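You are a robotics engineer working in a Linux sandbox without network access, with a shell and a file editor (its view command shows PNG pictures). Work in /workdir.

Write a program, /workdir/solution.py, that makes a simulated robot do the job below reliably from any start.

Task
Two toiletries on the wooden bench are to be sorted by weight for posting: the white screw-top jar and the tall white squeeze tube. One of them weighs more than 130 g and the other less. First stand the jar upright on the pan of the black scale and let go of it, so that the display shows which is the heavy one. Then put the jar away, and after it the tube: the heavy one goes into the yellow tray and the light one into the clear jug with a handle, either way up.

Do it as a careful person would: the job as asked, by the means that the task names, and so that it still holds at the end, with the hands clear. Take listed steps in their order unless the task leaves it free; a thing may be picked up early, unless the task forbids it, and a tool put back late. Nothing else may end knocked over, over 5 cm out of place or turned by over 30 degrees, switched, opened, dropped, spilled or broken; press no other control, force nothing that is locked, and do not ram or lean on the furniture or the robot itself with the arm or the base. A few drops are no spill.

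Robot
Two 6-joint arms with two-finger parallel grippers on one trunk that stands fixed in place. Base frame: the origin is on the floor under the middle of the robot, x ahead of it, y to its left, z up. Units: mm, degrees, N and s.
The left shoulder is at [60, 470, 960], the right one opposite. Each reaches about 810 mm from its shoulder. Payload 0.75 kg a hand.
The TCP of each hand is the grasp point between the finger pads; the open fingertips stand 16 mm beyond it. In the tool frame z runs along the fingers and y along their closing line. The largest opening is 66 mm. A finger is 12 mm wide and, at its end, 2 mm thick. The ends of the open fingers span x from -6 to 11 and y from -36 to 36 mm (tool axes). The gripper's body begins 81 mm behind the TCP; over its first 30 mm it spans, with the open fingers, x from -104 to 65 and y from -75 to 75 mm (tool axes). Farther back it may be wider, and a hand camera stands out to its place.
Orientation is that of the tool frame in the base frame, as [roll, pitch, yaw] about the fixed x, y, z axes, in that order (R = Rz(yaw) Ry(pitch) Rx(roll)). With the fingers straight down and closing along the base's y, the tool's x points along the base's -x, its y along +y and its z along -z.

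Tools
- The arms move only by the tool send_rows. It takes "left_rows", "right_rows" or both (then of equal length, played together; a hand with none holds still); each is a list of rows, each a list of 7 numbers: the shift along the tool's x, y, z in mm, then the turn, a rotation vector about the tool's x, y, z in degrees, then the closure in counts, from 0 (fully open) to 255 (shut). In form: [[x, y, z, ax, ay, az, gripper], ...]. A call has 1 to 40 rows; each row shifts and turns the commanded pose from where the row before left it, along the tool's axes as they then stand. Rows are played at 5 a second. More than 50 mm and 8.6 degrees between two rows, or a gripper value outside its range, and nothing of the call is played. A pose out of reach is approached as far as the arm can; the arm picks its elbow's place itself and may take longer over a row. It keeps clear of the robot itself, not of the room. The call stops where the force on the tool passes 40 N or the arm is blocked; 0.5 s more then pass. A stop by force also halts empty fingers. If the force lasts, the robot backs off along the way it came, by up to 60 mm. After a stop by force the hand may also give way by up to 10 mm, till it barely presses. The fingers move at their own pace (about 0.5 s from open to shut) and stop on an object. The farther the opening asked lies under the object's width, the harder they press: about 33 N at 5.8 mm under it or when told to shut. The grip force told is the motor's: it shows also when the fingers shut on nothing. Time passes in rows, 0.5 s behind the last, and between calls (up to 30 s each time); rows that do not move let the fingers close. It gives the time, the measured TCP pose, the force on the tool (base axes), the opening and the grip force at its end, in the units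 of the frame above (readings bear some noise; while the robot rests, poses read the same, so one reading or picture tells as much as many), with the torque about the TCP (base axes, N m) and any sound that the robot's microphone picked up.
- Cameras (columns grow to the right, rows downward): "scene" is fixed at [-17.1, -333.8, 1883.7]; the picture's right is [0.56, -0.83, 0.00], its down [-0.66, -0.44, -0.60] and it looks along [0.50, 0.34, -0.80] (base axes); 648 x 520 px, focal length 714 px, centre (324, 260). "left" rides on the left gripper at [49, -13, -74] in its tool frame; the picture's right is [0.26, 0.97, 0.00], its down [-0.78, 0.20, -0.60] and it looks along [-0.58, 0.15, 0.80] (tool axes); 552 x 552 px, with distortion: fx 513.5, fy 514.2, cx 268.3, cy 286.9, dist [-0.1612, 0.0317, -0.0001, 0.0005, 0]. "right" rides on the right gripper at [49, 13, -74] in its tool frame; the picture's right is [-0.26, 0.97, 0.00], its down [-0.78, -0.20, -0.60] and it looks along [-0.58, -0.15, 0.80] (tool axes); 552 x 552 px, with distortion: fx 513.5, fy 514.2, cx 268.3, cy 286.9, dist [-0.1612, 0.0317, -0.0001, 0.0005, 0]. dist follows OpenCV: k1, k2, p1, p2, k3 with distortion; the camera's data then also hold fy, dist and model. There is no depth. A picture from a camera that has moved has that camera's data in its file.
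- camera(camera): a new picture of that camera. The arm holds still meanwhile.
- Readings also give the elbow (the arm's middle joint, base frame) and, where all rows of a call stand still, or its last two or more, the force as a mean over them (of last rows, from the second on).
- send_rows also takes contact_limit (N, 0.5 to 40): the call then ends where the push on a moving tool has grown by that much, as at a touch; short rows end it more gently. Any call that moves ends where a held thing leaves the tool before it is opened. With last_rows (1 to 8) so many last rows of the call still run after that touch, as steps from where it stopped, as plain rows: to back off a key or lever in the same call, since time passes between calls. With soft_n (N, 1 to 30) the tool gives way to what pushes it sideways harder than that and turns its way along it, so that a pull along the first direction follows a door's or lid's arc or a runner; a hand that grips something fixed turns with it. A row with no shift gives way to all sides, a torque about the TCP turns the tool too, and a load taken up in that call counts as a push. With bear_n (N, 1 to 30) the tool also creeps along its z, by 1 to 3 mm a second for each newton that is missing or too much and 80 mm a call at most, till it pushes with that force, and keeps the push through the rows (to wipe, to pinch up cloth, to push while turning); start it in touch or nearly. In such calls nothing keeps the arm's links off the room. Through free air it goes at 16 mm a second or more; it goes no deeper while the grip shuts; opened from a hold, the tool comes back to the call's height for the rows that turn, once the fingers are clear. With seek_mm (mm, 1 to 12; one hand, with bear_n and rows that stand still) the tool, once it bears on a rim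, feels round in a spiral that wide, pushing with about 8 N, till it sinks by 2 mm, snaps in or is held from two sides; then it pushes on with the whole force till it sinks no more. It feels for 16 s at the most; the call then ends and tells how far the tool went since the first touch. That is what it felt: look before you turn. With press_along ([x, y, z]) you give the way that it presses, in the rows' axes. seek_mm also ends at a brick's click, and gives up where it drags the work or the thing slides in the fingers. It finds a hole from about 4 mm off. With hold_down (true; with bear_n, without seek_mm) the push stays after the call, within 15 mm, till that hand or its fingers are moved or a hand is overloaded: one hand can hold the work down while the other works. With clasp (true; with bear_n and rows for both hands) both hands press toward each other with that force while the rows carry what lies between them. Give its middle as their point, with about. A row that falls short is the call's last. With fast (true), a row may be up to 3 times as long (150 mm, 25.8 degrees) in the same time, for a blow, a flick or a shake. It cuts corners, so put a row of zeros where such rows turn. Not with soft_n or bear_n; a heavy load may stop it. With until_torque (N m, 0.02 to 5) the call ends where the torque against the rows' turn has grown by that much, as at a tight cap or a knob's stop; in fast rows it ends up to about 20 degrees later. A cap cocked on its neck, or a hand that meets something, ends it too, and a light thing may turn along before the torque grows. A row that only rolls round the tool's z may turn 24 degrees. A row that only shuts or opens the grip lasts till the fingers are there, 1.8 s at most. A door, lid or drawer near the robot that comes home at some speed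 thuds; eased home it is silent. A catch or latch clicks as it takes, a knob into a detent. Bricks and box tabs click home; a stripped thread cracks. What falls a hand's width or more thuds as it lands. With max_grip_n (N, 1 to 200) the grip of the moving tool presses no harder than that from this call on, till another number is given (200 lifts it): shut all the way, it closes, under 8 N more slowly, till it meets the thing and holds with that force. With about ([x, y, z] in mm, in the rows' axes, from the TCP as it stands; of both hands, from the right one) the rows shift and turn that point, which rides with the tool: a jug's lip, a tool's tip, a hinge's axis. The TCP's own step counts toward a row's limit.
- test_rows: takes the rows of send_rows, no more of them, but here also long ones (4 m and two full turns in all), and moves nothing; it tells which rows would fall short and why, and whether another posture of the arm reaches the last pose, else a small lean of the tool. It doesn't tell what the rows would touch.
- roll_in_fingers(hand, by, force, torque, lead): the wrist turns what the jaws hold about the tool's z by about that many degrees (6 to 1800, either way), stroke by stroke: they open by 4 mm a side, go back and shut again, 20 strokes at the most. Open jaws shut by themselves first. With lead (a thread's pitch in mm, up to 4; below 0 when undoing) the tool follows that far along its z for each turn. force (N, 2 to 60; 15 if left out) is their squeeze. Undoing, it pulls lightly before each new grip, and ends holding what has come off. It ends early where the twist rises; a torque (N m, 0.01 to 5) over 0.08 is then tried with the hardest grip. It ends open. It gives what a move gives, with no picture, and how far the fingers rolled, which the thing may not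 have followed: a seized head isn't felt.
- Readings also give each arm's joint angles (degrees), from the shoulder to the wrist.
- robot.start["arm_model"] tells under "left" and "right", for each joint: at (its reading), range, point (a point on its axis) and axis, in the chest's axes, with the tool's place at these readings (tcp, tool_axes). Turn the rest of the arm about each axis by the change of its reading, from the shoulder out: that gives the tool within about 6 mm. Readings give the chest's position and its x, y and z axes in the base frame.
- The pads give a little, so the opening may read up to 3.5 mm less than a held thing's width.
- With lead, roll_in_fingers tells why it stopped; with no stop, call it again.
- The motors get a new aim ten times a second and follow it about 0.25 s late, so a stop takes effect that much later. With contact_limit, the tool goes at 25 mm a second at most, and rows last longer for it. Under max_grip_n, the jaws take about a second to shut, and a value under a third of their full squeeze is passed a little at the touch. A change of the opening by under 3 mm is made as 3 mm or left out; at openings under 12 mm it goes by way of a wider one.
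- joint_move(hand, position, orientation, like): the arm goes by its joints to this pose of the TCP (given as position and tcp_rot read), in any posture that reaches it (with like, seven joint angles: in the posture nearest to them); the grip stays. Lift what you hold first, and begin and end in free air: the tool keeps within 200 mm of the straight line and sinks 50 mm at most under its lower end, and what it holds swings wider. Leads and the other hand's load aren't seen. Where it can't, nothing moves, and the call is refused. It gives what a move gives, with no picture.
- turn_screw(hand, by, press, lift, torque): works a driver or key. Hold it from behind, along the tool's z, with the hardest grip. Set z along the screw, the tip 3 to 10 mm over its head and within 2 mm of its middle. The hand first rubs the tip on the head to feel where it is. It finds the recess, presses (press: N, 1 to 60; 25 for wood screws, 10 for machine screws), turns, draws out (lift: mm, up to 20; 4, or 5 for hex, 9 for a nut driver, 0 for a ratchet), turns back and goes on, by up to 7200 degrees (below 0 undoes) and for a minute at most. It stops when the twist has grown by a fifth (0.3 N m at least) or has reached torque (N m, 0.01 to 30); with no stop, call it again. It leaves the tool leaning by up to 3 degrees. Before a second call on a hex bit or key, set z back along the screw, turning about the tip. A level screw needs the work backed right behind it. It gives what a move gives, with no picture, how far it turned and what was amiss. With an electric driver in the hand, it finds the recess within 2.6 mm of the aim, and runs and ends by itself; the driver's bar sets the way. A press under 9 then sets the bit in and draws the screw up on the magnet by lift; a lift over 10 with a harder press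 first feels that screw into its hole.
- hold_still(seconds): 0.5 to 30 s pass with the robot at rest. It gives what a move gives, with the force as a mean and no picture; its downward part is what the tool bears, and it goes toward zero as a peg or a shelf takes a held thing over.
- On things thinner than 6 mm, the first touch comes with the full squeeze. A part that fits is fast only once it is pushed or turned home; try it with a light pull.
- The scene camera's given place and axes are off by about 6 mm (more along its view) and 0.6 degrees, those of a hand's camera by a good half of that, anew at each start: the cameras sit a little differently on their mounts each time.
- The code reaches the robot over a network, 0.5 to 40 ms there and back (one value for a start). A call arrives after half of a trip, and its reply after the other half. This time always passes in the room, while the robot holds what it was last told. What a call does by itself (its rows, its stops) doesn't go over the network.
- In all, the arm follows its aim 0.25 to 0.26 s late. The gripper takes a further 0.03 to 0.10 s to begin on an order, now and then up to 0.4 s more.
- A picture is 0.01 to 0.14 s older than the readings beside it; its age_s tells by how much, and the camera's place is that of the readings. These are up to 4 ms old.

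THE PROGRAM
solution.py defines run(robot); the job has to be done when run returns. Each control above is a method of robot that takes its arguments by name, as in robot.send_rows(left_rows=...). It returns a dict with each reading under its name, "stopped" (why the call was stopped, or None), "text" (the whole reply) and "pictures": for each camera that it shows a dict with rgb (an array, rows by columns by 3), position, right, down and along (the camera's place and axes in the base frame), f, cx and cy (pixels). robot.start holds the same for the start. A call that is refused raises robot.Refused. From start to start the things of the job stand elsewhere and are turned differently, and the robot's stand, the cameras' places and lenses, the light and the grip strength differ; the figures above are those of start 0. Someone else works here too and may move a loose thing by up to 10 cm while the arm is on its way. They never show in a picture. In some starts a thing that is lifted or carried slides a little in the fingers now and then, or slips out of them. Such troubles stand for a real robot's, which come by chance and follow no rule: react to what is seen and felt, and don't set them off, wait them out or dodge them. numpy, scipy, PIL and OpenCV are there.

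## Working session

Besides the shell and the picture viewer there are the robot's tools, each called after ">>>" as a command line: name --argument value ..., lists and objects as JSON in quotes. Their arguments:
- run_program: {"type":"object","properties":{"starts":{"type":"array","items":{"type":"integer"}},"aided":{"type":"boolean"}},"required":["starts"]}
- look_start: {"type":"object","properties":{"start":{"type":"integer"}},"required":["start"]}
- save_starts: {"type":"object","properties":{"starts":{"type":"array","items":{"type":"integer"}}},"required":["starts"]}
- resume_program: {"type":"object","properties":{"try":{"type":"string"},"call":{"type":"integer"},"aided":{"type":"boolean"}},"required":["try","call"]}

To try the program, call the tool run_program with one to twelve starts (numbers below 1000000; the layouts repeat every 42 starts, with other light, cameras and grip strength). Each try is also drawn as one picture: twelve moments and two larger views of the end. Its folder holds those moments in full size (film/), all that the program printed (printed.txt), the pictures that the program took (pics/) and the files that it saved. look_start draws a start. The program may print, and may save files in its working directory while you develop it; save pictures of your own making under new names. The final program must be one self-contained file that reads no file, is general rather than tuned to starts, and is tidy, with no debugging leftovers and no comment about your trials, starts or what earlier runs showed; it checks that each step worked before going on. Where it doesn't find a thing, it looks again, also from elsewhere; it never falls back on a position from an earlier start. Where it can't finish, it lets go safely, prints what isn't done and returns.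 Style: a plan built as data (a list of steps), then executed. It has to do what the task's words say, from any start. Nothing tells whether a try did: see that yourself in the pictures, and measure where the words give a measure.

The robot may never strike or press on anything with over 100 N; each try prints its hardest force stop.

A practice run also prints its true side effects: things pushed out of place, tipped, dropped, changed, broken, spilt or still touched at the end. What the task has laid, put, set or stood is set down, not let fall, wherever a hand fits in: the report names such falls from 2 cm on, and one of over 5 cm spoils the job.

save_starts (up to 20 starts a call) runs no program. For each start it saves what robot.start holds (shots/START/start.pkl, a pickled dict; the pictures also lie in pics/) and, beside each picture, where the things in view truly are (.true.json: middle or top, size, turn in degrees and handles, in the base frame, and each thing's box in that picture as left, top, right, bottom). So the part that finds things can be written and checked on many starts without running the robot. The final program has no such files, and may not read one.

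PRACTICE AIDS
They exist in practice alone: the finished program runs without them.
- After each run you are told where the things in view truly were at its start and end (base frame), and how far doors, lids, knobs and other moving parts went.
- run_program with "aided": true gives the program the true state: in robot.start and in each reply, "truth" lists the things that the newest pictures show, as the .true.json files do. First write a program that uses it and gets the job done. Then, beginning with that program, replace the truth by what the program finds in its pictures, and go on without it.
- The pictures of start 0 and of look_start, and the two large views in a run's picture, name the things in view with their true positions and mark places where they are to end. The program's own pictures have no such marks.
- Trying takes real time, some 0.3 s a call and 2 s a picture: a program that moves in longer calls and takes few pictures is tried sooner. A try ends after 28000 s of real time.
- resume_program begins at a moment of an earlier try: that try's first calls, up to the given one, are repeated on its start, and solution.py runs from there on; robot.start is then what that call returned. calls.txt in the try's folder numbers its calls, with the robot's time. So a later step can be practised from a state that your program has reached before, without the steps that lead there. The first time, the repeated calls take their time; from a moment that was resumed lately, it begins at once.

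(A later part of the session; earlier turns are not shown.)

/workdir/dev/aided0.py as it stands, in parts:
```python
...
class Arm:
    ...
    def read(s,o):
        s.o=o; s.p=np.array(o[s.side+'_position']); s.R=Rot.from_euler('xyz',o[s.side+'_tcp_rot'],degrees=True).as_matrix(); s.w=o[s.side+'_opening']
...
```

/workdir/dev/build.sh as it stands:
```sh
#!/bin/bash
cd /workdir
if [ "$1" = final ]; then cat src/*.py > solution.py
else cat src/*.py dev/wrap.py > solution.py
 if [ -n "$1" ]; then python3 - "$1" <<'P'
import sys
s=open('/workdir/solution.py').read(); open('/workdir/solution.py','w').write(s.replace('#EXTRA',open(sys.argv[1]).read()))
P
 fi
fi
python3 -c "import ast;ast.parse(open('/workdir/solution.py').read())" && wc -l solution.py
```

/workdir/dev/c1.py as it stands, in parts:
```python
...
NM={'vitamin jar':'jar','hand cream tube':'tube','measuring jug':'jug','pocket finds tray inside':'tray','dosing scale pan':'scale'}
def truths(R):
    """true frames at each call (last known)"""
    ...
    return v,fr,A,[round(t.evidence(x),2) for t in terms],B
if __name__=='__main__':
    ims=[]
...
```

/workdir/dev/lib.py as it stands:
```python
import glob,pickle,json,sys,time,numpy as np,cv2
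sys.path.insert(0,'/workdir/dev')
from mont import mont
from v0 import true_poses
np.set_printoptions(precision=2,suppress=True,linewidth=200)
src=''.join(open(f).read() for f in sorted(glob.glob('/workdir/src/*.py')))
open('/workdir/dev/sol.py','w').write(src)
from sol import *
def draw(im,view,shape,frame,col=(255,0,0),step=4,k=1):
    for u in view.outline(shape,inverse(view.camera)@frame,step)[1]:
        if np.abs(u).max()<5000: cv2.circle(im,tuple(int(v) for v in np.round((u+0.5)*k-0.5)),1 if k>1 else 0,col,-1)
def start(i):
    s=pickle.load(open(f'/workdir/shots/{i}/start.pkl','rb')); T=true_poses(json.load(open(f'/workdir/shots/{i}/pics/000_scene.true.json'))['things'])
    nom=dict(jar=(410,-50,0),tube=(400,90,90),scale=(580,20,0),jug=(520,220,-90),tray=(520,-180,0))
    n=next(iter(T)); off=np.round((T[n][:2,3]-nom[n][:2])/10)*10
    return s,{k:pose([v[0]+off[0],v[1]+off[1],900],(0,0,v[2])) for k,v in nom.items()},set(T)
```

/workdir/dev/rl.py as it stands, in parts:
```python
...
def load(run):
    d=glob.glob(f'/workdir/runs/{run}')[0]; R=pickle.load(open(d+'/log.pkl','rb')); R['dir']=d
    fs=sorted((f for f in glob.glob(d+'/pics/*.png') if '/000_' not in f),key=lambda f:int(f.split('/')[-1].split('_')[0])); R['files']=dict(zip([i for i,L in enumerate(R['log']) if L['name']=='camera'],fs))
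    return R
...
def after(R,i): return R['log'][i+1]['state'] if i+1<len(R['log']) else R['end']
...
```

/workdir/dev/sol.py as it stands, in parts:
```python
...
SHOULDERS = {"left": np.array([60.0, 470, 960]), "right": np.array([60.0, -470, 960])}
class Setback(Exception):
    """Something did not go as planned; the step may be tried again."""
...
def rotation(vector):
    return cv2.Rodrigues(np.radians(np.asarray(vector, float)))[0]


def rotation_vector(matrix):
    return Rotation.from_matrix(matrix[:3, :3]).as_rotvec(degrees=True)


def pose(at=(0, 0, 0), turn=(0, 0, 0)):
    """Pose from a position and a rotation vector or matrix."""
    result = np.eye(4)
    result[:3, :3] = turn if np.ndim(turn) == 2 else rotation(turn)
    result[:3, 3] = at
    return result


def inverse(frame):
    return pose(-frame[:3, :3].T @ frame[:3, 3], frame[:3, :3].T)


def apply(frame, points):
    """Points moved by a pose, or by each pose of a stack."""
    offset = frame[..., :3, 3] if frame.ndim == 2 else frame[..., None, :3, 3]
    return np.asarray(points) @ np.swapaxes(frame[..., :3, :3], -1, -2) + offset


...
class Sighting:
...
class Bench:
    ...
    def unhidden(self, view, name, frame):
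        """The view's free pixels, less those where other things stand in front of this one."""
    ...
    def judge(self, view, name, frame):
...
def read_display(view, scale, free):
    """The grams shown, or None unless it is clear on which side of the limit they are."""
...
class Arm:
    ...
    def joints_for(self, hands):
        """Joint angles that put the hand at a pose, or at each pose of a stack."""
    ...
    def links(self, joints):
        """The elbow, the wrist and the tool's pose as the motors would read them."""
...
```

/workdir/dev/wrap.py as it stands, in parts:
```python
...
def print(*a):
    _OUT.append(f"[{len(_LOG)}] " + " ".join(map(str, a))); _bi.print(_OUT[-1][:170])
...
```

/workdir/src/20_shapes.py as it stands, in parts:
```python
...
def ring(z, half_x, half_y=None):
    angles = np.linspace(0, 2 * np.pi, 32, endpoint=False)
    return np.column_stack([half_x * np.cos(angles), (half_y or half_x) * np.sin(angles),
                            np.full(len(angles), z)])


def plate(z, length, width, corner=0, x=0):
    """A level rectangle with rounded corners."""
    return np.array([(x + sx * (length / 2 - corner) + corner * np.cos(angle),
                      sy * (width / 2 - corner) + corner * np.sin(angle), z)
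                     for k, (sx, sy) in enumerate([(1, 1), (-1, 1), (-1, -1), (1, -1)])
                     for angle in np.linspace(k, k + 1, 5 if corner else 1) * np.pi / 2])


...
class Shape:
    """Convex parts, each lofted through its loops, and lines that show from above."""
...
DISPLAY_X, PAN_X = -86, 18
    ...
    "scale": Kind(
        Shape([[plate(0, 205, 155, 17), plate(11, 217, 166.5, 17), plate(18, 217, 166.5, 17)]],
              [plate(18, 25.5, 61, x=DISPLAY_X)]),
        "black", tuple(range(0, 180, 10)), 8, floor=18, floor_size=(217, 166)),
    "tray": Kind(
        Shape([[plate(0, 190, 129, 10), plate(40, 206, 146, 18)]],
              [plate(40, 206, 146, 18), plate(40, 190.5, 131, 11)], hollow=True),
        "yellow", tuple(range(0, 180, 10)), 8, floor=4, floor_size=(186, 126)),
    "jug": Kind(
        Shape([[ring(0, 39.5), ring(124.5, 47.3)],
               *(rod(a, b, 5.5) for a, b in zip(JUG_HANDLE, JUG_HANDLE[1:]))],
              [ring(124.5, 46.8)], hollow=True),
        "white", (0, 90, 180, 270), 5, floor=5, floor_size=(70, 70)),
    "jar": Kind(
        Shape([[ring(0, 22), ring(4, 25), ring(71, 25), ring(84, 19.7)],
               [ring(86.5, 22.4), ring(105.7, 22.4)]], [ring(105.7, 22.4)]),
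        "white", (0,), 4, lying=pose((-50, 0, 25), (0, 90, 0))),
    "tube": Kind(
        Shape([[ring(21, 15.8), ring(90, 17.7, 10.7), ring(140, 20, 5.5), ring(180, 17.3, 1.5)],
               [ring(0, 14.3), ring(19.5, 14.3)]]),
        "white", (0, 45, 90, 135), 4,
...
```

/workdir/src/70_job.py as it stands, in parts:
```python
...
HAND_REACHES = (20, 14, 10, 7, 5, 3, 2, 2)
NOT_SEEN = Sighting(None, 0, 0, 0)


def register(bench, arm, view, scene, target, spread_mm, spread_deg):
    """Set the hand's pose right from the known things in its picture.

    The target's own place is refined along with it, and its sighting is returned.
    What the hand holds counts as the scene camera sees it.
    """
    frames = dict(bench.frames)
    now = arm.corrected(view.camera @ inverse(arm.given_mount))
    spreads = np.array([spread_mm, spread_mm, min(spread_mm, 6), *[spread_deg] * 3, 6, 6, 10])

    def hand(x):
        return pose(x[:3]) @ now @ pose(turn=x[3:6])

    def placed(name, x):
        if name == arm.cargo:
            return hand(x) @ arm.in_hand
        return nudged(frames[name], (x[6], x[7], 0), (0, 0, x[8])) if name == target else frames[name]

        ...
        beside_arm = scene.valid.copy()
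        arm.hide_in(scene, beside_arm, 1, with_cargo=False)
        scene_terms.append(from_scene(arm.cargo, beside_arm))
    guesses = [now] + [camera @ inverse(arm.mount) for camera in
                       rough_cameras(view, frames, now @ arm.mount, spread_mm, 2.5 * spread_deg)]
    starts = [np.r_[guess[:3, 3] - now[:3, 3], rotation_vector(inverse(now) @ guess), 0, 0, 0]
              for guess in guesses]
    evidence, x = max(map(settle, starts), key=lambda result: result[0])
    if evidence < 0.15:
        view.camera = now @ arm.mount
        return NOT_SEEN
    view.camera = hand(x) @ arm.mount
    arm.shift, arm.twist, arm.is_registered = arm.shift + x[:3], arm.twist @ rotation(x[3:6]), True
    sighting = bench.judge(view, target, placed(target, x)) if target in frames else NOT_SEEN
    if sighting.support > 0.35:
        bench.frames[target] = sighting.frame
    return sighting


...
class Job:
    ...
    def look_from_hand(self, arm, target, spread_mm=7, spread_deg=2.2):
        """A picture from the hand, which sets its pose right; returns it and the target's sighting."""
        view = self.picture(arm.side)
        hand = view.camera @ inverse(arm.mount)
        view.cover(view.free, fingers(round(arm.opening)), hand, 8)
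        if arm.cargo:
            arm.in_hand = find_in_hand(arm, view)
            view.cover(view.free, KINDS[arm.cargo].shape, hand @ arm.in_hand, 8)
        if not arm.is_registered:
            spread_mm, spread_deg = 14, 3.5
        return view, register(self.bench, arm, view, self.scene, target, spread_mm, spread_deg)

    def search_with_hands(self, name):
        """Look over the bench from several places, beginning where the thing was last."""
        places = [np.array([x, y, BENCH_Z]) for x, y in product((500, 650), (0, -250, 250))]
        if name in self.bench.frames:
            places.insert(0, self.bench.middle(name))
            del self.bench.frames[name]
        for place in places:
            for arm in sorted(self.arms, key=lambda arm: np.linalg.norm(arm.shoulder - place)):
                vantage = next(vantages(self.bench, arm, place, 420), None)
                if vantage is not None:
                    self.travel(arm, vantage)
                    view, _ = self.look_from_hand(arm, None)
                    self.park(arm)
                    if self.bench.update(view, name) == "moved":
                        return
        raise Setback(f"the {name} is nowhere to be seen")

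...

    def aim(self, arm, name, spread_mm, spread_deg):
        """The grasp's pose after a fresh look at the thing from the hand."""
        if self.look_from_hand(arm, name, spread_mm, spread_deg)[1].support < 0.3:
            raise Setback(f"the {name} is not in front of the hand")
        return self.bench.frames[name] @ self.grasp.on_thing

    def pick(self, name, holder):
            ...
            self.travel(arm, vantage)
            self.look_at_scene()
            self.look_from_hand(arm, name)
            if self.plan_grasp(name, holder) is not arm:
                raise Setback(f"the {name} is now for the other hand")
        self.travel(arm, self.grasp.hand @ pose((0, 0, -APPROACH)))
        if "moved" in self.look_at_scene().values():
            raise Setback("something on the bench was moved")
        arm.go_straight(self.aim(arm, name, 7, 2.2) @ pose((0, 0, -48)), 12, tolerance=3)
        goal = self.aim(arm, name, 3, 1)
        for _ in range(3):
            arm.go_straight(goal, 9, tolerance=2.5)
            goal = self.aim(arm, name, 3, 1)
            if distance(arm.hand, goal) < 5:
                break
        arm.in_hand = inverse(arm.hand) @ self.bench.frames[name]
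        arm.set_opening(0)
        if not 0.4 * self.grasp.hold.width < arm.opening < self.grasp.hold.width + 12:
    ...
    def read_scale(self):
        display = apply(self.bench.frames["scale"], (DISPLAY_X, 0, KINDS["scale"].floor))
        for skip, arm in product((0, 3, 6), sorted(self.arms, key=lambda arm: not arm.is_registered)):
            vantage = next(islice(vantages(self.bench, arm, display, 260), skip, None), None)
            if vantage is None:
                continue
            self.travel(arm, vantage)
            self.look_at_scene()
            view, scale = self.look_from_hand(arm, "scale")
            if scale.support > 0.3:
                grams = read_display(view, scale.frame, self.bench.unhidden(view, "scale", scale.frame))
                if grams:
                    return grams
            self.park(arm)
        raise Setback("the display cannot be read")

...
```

View /workdir/dev/m1.png

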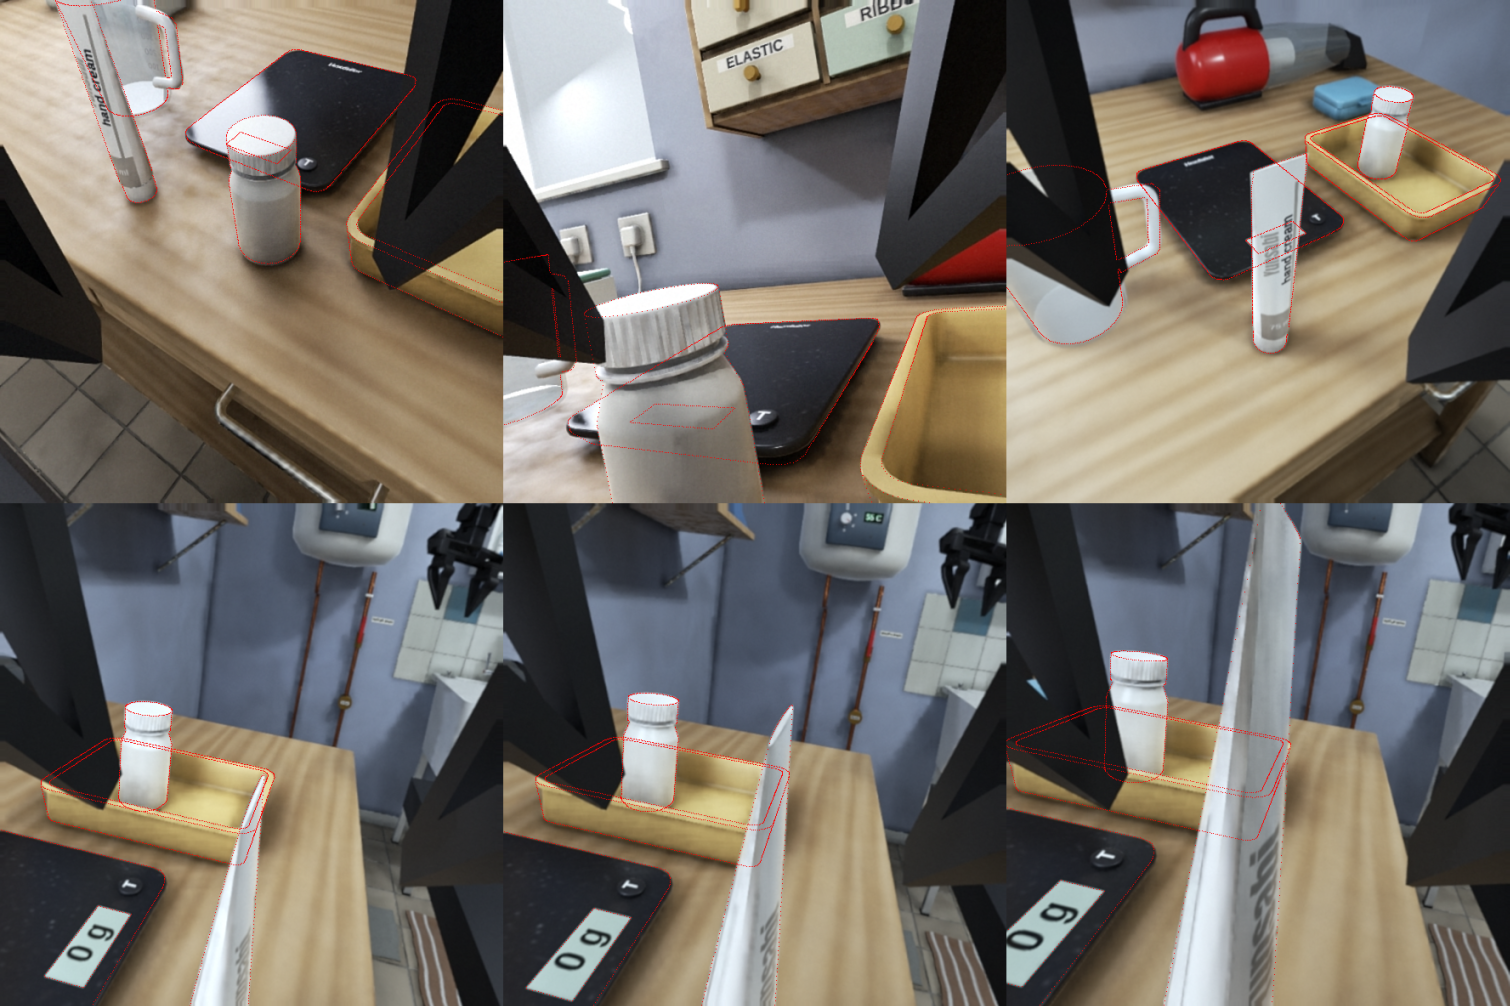

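```bash
cd /workdir && python3 - <<'P'
import re
s=open('src/20_shapes.py').read()
s=s.replace("plate(0, 205, 155, 17), plate(11, 217, 166.5, 17), plate(18, 217, 166.5, 17)","plate(0, 199, 154, 15), plate(11, 215, 166, 15), plate(17.5, 215, 166, 15)")
s=s.replace("plate(18, 25.5, 61, x=DISPLAY_X)","plate(17.5, 24.5, 60.5, x=DISPLAY_X)").replace("floor_size=(217, 166)","floor_size=(215, 166)")
s=s.replace("[[plate(0, 190, 129, 10), plate(40, 206, 146, 18)]]","[[plate(0, 197, 133, 10), plate(38.5, 208.5, 149, 18)]]")
s=s.replace("[plate(40, 206, 146, 18), plate(40, 190.5, 131, 11)]","[plate(38.5, 208.5, 149, 18), plate(38.5, 193.5, 135, 11)]")
s=s.replace("ring(0, 39.5), ring(124.5, 47.3)","ring(0, 38), ring(124.3, 48.3)").replace("[ring(124.5, 46.8)]","[ring(124.3, 48.2)]")
s=s.replace("""Shape([[ring(0, 22), ring(4, 25), ring(71, 25), ring(84, 19.7)],
               [ring(86.5, 22.4), ring(105.7, 22.4)]], [ring(105.7, 22.4)])""","""Shape([[ring(0, 22), ring(4, 25.2), ring(68.5, 25.2), ring(83, 19.7)],
               [ring(84.5, 22.6), ring(104.5, 22.6)]], [ring(104.5, 22.6)])""")
s=s.replace("""Shape([[ring(21, 15.8), ring(90, 17.7, 10.7), ring(140, 20, 5.5), ring(180, 17.3, 1.5)],
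               [ring(0, 14.3), ring(19.5, 14.3)]])""","""Shape([[ring(21, 15.4), ring(55, 16.6, 14), ring(90, 17.8, 10.9), ring(140, 19.8, 5.8),
                ring(168, 20.8, 1.6), ring(179.5, 20, 0.8)], [ring(0, 14.6), ring(19.5, 14.6)]])""")
open('src/20_shapes.py','w').write(s)
s=open('src/70_job.py').read()
s=s.replace('''    def aim(self, arm, name, spread_mm, spread_deg):
        """The grasp's pose after a fresh look at the thing from the hand."""
        if self.look_from_hand(arm, name, spread_mm, spread_deg)[1].support < 0.3:
            raise Setback(f"the {name} is not in front of the hand")
        return self.bench.frames[name] @ self.grasp.on_thing
''','''    def aim(self, arm, name, is_close):
        """The grasp's pose after a fresh look. From close by, only the hand's pose is set right."""
        view = self.look_from_hand(arm, None, 3, 1) if is_close else self.look_from_hand(arm, name)
        if self.bench.judge(view, name, self.bench.frames[name]).support < 0.3:
            raise Setback(f"the {name} is not in front of the hand")
        return self.bench.frames[name] @ self.grasp.on_thing
''')
s=s.replace("self.aim(arm, name, 7, 2.2)","self.aim(arm, name, False)").replace("self.aim(arm, name, 3, 1)","self.aim(arm, name, True)")
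s=s.replace('''        """A picture from the hand, which sets its pose right; returns it and the target's sighting."""''','''        """A picture from the hand, which sets its pose and the target's place right."""''')
s=s.replace("        return view, register(self.bench, arm, view, self.scene, target, spread_mm, spread_deg)","        register(self.bench, arm, view, self.scene, target, spread_mm, spread_deg)\n        return view")
s=s.replace("view, _ = self.look_from_hand(arm, None)","view = self.look_from_hand(arm, None)")
s=s.replace('''            view, scale = self.look_from_hand(arm, "scale")
            if scale.support > 0.3:
                grams = read_display(view, scale.frame, self.bench.unhidden(view, "scale", scale.frame))
                if grams:
                    return grams
''','''            view, scale = self.look_from_hand(arm, "scale"), self.bench.frames["scale"]
            grams = read_display(view, scale, self.bench.unhidden(view, "scale", scale))
            if grams:
                return grams
''')
s=s.replace('''    if evidence < 0.15:
        view.camera = now @ arm.mount
        return NOT_SEEN
''','''    if evidence < 0.15:
        view.camera = now @ arm.mount
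        return
''')
s=s.replace('''    sighting = bench.judge(view, target, placed(target, x)) if target in frames else NOT_SEEN
    if sighting.support > 0.35:
        bench.frames[target] = sighting.frame
    return sighting
''','''    if target in frames and bench.judge(view, target, placed(target, x)).support > 0.35:
        bench.frames[target] = placed(target, x)
''')
s=s.replace("NOT_SEEN = Sighting(None, 0, 0, 0)\n","").replace("The target's own place is refined along with it, and its sighting is returned.","The target's own place is refined along with it.")
open('src/70_job.py','w').write(s)
P
cat > dev/ev.py <<'P'
from c1 import *
def report(run,verbose=False):
    R=load(run); T=truths(R); out=[]; ev=[]; lastT=None; held={}
    for i,L in enumerate(R['log']):
        st=after(R,i); pre=L['state']; w=L['where']; o=L['reply']
        if L['name']!='camera':
            if o['stopped']: ev.append(f"{i+1}:STOP {'/'.join(w[-4:-2])} {o['stopped'][:50]}")
            continue
        cargo=next((a for a in st['arms'].values() if a['cargo']),None)
        seen={NM[t['name']] for t in o.get('truth',[]) if t['name'] in NM}
        if lastT:
            for n in T[i]:
                if n in lastT and n not in held:
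                    d=T[i][n][2]-lastT[n][2]; dy=abs(rotation_vector(T[i][n][0]@inverse(lastT[n][0]))[2])
                    if (np.abs(d).max()>2.5 or (dy>4 and n!='jar')) and not (cargo and cargo['cargo']==n): ev.append(f"{i+1}:{n} moved {d.astype(int)} yaw{dy:.0f} t{T[i][n][1]}")
        for n in list(held):
            if not(cargo and cargo['cargo']==n) and n in seen: del held[n]; out.append(f"=> {n} {T[i][n][2].astype(int)} t{T[i][n][1]};")
        if cargo: held[cargo['cargo']]=1
        lastT=T[i]
        if cargo and L['args']['camera']!='scene' and cargo['cargo'] in seen:
            n=cargo['cargo']; e=apply(cargo['hand']@cargo['in_hand'],(0,0,51 if n=='jar' else 90))
            near=min((k for k in ('scale','tray','jug') if k in st['frames'] and k in T[i]),key=lambda k:np.linalg.norm(st['frames'][k][:2,3]-e[:2]))
            off=T[i][near][0][:3,3]-st['frames'][near][:3,3]; d=(T[i][n][2]-off-e).round().astype(int)
            out.append(f"{i+1}({d[0]},{d[1]},{d[2]})t{T[i][n][1]}")
    print(run,'calls',len(R['log']),' '.join(out)); 
    if ev: print('   ',' | '.join(ev))
if __name__=='__main__':
    for r in sorted(glob.glob(f'/workdir/runs/{sys.argv[1]}*'),key=lambda r:(r.split('/')[-1][:3],int(r.split('start')[-1]))):
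        try: report(r.split('/')[-1])
        except Exception as e: print(r,'ERR',repr(e))
P
cd dev && python3 ev.py 008; cat f1.py; cd .. && dev/build.sh
```

```text
008_start1 calls 124 18(-3,3,1)t1 21(0,0,1)t2 25(-1,-1,0)t0 => jar [583   1 969] t0; 61(-1,-1,3)t1 64(1,-1,-1)t2 68(0,-1,-1)t3 => jar [ 548 -181  955] t0; 103(9,-18,-8)t1 106(22,-9,-6)t4 111(-18,-15,-9)t12 => tube [550 207 994] t0;
    110:jug moved [23  7  0] yaw36 t0
008_start2 calls 127 18(5,4,-5)t1 21(-1,2,3)t0 27(-1,2,2)t1 => jar [579   5 969] t0; 69(-1,0,2)t1 72(2,0,0)t1 76(2,1,1)t0 => jar [ 543 -178  955] t0; 104(3,-4,-7)t2 107(9,-3,0)t8 111(2,-1,1)t9 => tube [531 216 994] t0;
008_start3 calls 134 19(-1,2,0)t0 22(2,-2,-1)t1 28(1,-1,-2)t3 31(2,-2,-2)t2 36(2,-2,-2)t0 => jar [616  -1 969] t0; 79(1,-1,0)t2 82(-2,6,7)t3 86(0,4,5)t3 => jar [ 571 -173  955] t0; 115(0,6,-23)t1 118(-10,2,-28)t3 125(-4,3,-21)t3 => tube [556 221 994] t0;
    24:STOP set_down/go_straight stopped in row 1 (right hand): the force on the to
008_start4 calls 120 20(3,-1,3)t1 23(-1,-2,3)t1 27(-1,-2,3)t1 => jar [581   0 969] t0; 64(-1,0,2)t0 67(2,-2,1)t1 71(2,-3,1)t0 => jar [ 545 -185  955] t0; 99(2,-4,-1)t0 102(1,4,-1)t2 106(2,3,5)t3 => tube [526 217 994] t0;
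from lib import *
import collections
res=collections.defaultdict(list)
for i in range(int(sys.argv[1]),int(sys.argv[2])):
    s,T,vis=start(i); v=View(s['pictures']['scene']); b=Bench(); t=time.time(); line=''
    for n in KINDS:
        S=b.search(v,n,BENCH_AREA)
        if n=='scale':
            c=[x for x in S if distance(x.frame,T[n])<50]
            if c:
                o=c[0].frame[:3,3]-T[n][:3,3]; T={k:nudged(f,o) for k,f in T.items()}; res['off'].append((i,1,np.linalg.norm(o),0,0,0))
        good=[x for x in S if distance(x.frame,T[n])<16]; bad=[x for x in S if distance(x.frame,T[n])>=16]
        if good: b.frames[n]=good[0].frame
        g=good[0] if good else None
        ye=(rotation_vector(g.frame@inverse(T[n]))[2]) if g else 0
        if n in('tray','tube'): ye=(ye+90)%180-90
        if n=='jar': ye=0
        res[n].append((i,n in vis,g.score if g else 0,bad[0].score if bad else 0,ye,distance(g.frame,T[n]) if g else 0))
pickle.dump(dict(res),open(f'/tmp/f1_{sys.argv[1]}.pkl','wb')); print(time.time()-t)
1575 solution.py
```

```bash
cd /workdir/dev && python3 rl.py 008_start3 b 108 131; python3 - <<'P'
from c1 import *
R=load('008_start3'); T=truths(R)
for i in (110,112,114,115,118,125):
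    A=after(R,i-1)['arms']['left']; print(i,T[i-1]['tube'][2],T[i-1]['tube'][1], None if A['in_hand'] is None else (inverse(A['in_hand'])[:3,3].round(1)))
P
python3 rl.py 008_start3 3 111 115 125;  cat f1s.py; cat f2.py | head -30
```

```text
108 left shift [-11.6   3.7   9.3] tw [-1.6 -3.8 -6.3] 
109 l put/pick/go_straight/follow 6 t166 [ 431   98 1035] F18 w66.0 
110 l put/pick/go_straight/follow 1 t167 [ 432   96 1037] F19 w66.0 
111 left shift [-12.    4.8   9. ] tw [-1.8 -3.5 -6.6] 
112 l put/pick/set_opening 2 t169 [ 433   96 1037] F8 w14.7 
113 l put/pick/go_straight/follow 4 t170 [ 431   97 1070] F11 w7.5 
114 scene  
115 left shift [-11.5   3.4   8. ] tw [-1.1 -3.8 -6.1] 
116 l put/set_down/travel/follow 24 t176 [ 550  227 1191] F12 w7.5 
117 scene  
118 left shift [-11.5   3.4   8. ] tw [-1.1 -3.8 -6.1] 
119 l put/set_down/go_straight/follow 1 t177 [ 550  228 1187] F31 w7.5 
120 l put/set_down/go_straight/follow 14 t180 [ 548  230 1075] F20 w7.5 
121 l put/set_down/go_straight/follow 1 t181 [ 549  229 1075] F12 w7.5 
122 l put/set_down/go_straight/follow 1 t182 [ 549  230 1075] F12 w7.5 
123 l put/set_down/go_straight/follow 1 t182 [ 548  229 1075] F18 w7.5 
124 scene  
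125 left shift [-15.    5.7   2.6] tw [ 0.2 -1.8 -7. ] 
126 l put/set_down/lower/follow 1 t184 [ 551  226 1069] F20 w7.5 
127 l put/set_down/lower/follow 1 t184 [ 552  225 1069] F26 w7.5 
128 l put/set_down/release/set_opening 2 t186 [ 550  228 1047] F6 w33.3 
129 l release/withdraw/go_straight/follow 8 t188 [ 484  252 1115] F9 w33.3 
130 l set_down/release/withdraw/set_opening 2 t189 [ 484  252 1116] F15 w66.0 
131 l survey/park/travel/follow 20 t193 [ 149  696 1156] F13 w66.0 
110 [450.  90. 990.] 0 None
112 [451.  90. 990.] 0 [  3.7   0.7 136.4]
114 [446.  90. 994.] 1 [  3.7   0.7 136.4]
115 [446.  90. 994.] 1 [  6.9  -0.2 141.7]
118 [ 560.  220. 1110.] 3 [  7.3  -0.4 142.6]
125 [560. 225. 994.] 3 [  8.   -0.6 144.4]
import pickle,numpy as np
A=[pickle.load(open(f'/tmp/f1_{k}.pkl','rb')) for k in (0,30)]
for n in A[0]:
    r=np.array(A[0][n]+A[1][n],float); v=r[r[:,1]>0]
    print(n,'good pct',np.percentile(v[:,2],[0,10,50,100]).round(2),'bad pct',np.percentile(r[:,3],[50,90,100]).round(2),'dist',np.percentile(v[:,5],[50,90,100]).round(2))
    print('   low:',[(int(x[0]),int(x[1]),round(x[2],2),round(x[3],2)) for x in r.tolist() if x[2]<0.45 or x[2]<x[3]+0.1])
    print('   yaw:',[(int(x[0]),round(x[4])) for x in r.tolist() if abs(x[4])>10])
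from lib import *
ims=[]
for i in map(int,sys.argv[1:]):
    s,T,vis=start(i); v=View(s['pictures']['scene']); b=Bench(); im=cv2.resize(s['pictures']['scene']['rgb'],None,fx=2,fy=2,interpolation=cv2.INTER_CUBIC); line=''
    for n in KINDS:
        S=b.search(v,n,BENCH_AREA); b.frames[n]=S[0].frame; draw(im,v,KINDS[n].shape,S[0].frame,(0,255,0),k=2,step=7)
        line+=f'\n   {n} '+' | '.join(f'{(x.frame[:2,3]-T[n][:2,3]).round()} s{x.support:.2f} v{x.visible:.2f} l{x.likeness:.2f}' for x in S[:3]) if n in('scale','tube') else ''
    c=(2*v.project(apply(inverse(v.camera),[[500,40,950]]))[0]).astype(int); c=np.maximum(c,260)
    im=im[c[1]-260:c[1]+260,c[0]-260:c[0]+260].copy()
    print(i,line); cv2.putText(im,str(i),(5,25),0,0.9,(255,0,0),2); ims.append(im)
mont(ims,3,'/workdir/dev/m1.png')
```

View /workdir/dev/m1.png

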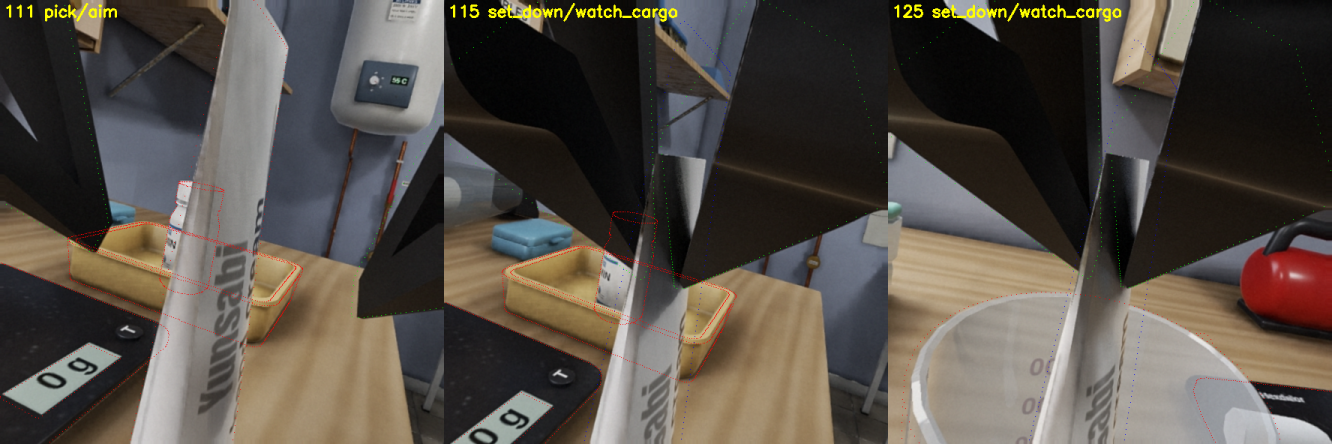

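```bash
cd /workdir/dev && cat > j3.py <<'P'
from c1 import *
from scipy.optimize import least_squares
cams=pickle.load(open('cams.pkl','rb')); runs={}; D={}
class FA(Arm):
    def __init__(s,side): s.shoulder=SHOULDERS[side]; s.shift=np.zeros(3); s.twist=np.eye(3)
for run,i,cam in cams:
    R=runs.get(run) or runs.setdefault(run,load(run)); c=R['log'][i-1]['args']['camera']; A=after(R,i-1)['arms'][c]
    a=FA(c); q=a.joints_for(A['reading']); D.setdefault((run,c),[]).append((i,q,A['reading'],cam@inverse(A['mount']),A['forward']))
def lever(q):
    s,f,h=np.radians(np.cumsum(q[[1,2,4]])); a=FA('left'); e,w,t=a.links(q); rad=np.array([np.cos(np.radians(q[0])),np.sin(np.radians(q[0])),0])
    com=w+110*t[:3,2]; ax5=(rotation((0,0,q[0]))@rotation((0,q[1]+q[2],0))@rotation((0,0,q[3])))
    tw=np.cross(com-w,(0,0,-1.)); 
    return np.array([0,((com-a.shoulder)@rad+(w-a.shoulder)@rad+(e-a.shoulder)@rad)/1000,((com-e)@rad+.5*(w-e)@rad)/500,tw@ax5[:,2]/100,tw@ax5[:,1]/100,0])
def err(P,Q): return np.r_[Q[:3,3]-P[:3,3],rotation_vector(inverse(P)@Q)]
W=np.r_[[1/2.]*3,[1/0.6]*3]
for key,L in D.items():
    if len(L)<4: continue
    a=FA(key[1]); out=[]
    for model in ('st','j','js','jb'):
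        def pred(x,q,rd,fw):
            if model=='st': return pose(x[:3])@rd@pose(turn=x[3:6])
            d=x[:6]+(x[12:18]*lever(q) if model!='j' else 0)+(x[18:24]*np.where(fw,1,-1) if model=='jb' else 0)
            return a.links(q+d)[2]@pose(x[6:9],x[9:12])
        pr=np.r_[[20]*6 if model=='st' else [2]*6,[2]*3,[.5]*3,[1]*6,[.5]*6]
        r=least_squares(lambda x:np.r_[np.concatenate([err(pred(x,q,rd,fw),H)*W for i,q,rd,H,fw in L]),x/pr],np.zeros(24),loss='soft_l1')
        E=np.array([err(pred(r.x,q,rd,fw),H) for i,q,rd,H,fw in L]); p=np.linalg.norm(E[:,:3],axis=1); t=np.linalg.norm(E[:,3:],axis=1)
        out.append(f"{model} {np.median(p):.1f}/{p.max():.1f}mm {np.median(t):.1f}/{t.max():.1f}d")
        if model=='js': xs=r.x
    print(key,len(L),' | '.join(out)); print('      off',xs[:6].round(1),'sag',xs[13:17].round(1),'mount',xs[6:12].round(1))
P
python3 j3.py
```

```text
('008_start1', 'right') 7 st 8.9/12.9mm 3.3/4.6d | j 1.9/3.9mm 0.4/0.6d | js 1.9/3.7mm 0.4/0.5d | jb 1.6/3.2mm 0.5/0.5d
      off [-1.8  0.7 -0.9  3.2  3.9  0.2] sag [-0.1 -0.1  0.4 -0.1] mount [-0.1 -2.9  0.  -0.7  0.2  0. ]
('008_start1', 'left') 5 st 1.9/4.6mm 0.7/1.5d | j 0.6/1.4mm 0.2/0.3d | js 0.7/1.3mm 0.2/0.3d | jb 0.7/1.2mm 0.2/0.3d
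      off [-0.5  0.1 -0.2  1.5  0.4 -2.3] sag [ 0.1 -0.1 -0.1  0. ] mount [-0.7  0.6  0.7  0.1  0.1 -0.1]
('008_start2', 'right') 7 st 1.7/5.4mm 1.1/2.5d | j 0.8/1.9mm 0.2/0.4d | js 0.8/1.9mm 0.2/0.3d | jb 0.5/1.8mm 0.2/0.4d
      off [ 1.   0.5 -0.1 -2.5 -0.2  0.3] sag [-0.   0.   0.1 -0.2] mount [ 0.2  0.9 -0.5  0.4  0.   0. ]
('008_start2', 'left') 7 st 2.8/3.0mm 1.3/2.3d | j 0.5/1.6mm 0.2/0.2d | js 0.5/1.4mm 0.2/0.2d | jb 0.3/1.3mm 0.2/0.2d
      off [-1.2 -0.3  0.3  2.2 -1.4  0.3] sag [ 0.1  0.1  0.1 -0. ] mount [ 1.  -0.4  0.7 -0.2 -0.2  0. ]
('008_start3', 'right') 6 st 2.0/3.7mm 0.5/1.7d | j 0.6/1.5mm 0.2/0.3d | js 0.6/1.5mm 0.2/0.3d | jb 0.4/1.2mm 0.2/0.3d
      off [-0.5  0.6 -0.2 -0.   1.3 -1.2] sag [ 0.  -0.1  0.2 -0.1] mount [-0.2 -0.2  0.2  0.   0.1 -0.1]
('008_start3', 'left') 6 st 6.7/9.4mm 2.5/4.9d | j 1.4/2.2mm 0.1/0.3d | js 1.3/2.0mm 0.1/0.4d | jb 0.8/1.3mm 0.1/0.3d
      off [ 1.2 -1.3  1.5 -4.1 -2.2 -3. ] sag [ 0.2  0.1  0.  -0.2] mount [ 1.2 -0.3 -0.1 -0.2 -0.3 -0.1]
('008_start4', 'right') 5 st 1.2/1.9mm 0.3/0.4d | j 0.7/1.4mm 0.2/0.3d | js 0.6/1.4mm 0.2/0.2d | jb 0.6/1.3mm 0.2/0.3d
      off [-0.1  0.   0.1  0.4 -0.  -1.2] sag [0. 0. 0. 0.] mount [ 0.2  0.2 -0.   0.2 -0.1 -0.1]
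('008_start4', 'left') 5 st 3.1/6.3mm 1.3/3.9d | j 1.3/5.2mm 0.4/0.8d | js 1.4/5.1mm 0.3/0.8d | jb 1.3/4.7mm 0.3/0.8d
      off [ 1.7 -0.4  0.6 -3.8  0.5  1.4] sag [-0.2  0.2 -0.2  0.1] mount [-0.3  1.2  0.   0.4 -0.1  0.1]
('007_start1', 'right') 27 st 1.6/13.5mm 1.3/5.4d | j 0.6/2.4mm 0.2/0.8d | js 0.5/2.6mm 0.2/0.9d | jb 0.5/2.8mm 0.2/0.9d
      off [-1.9  0.8 -1.   3.2  3.8 -0.1] sag [-0.2 -0.  -0.4  0. ] mount [ 0.1 -2.3 -0.8 -0.6  0.2 -0. ]
('007_start1', 'left') 24 st 1.7/2.4mm 0.7/1.1d | j 0.7/1.1mm 0.1/0.4d | js 0.6/1.5mm 0.1/0.4d | jb 0.6/1.5mm 0.1/0.4d
      off [-0.3 -0.5  0.1  1.4  0.2 -2.3] sag [ 0.4  0.   0.1 -0.1] mount [-1.9 -0.   0.6  0.1  0.4 -0.1]
```

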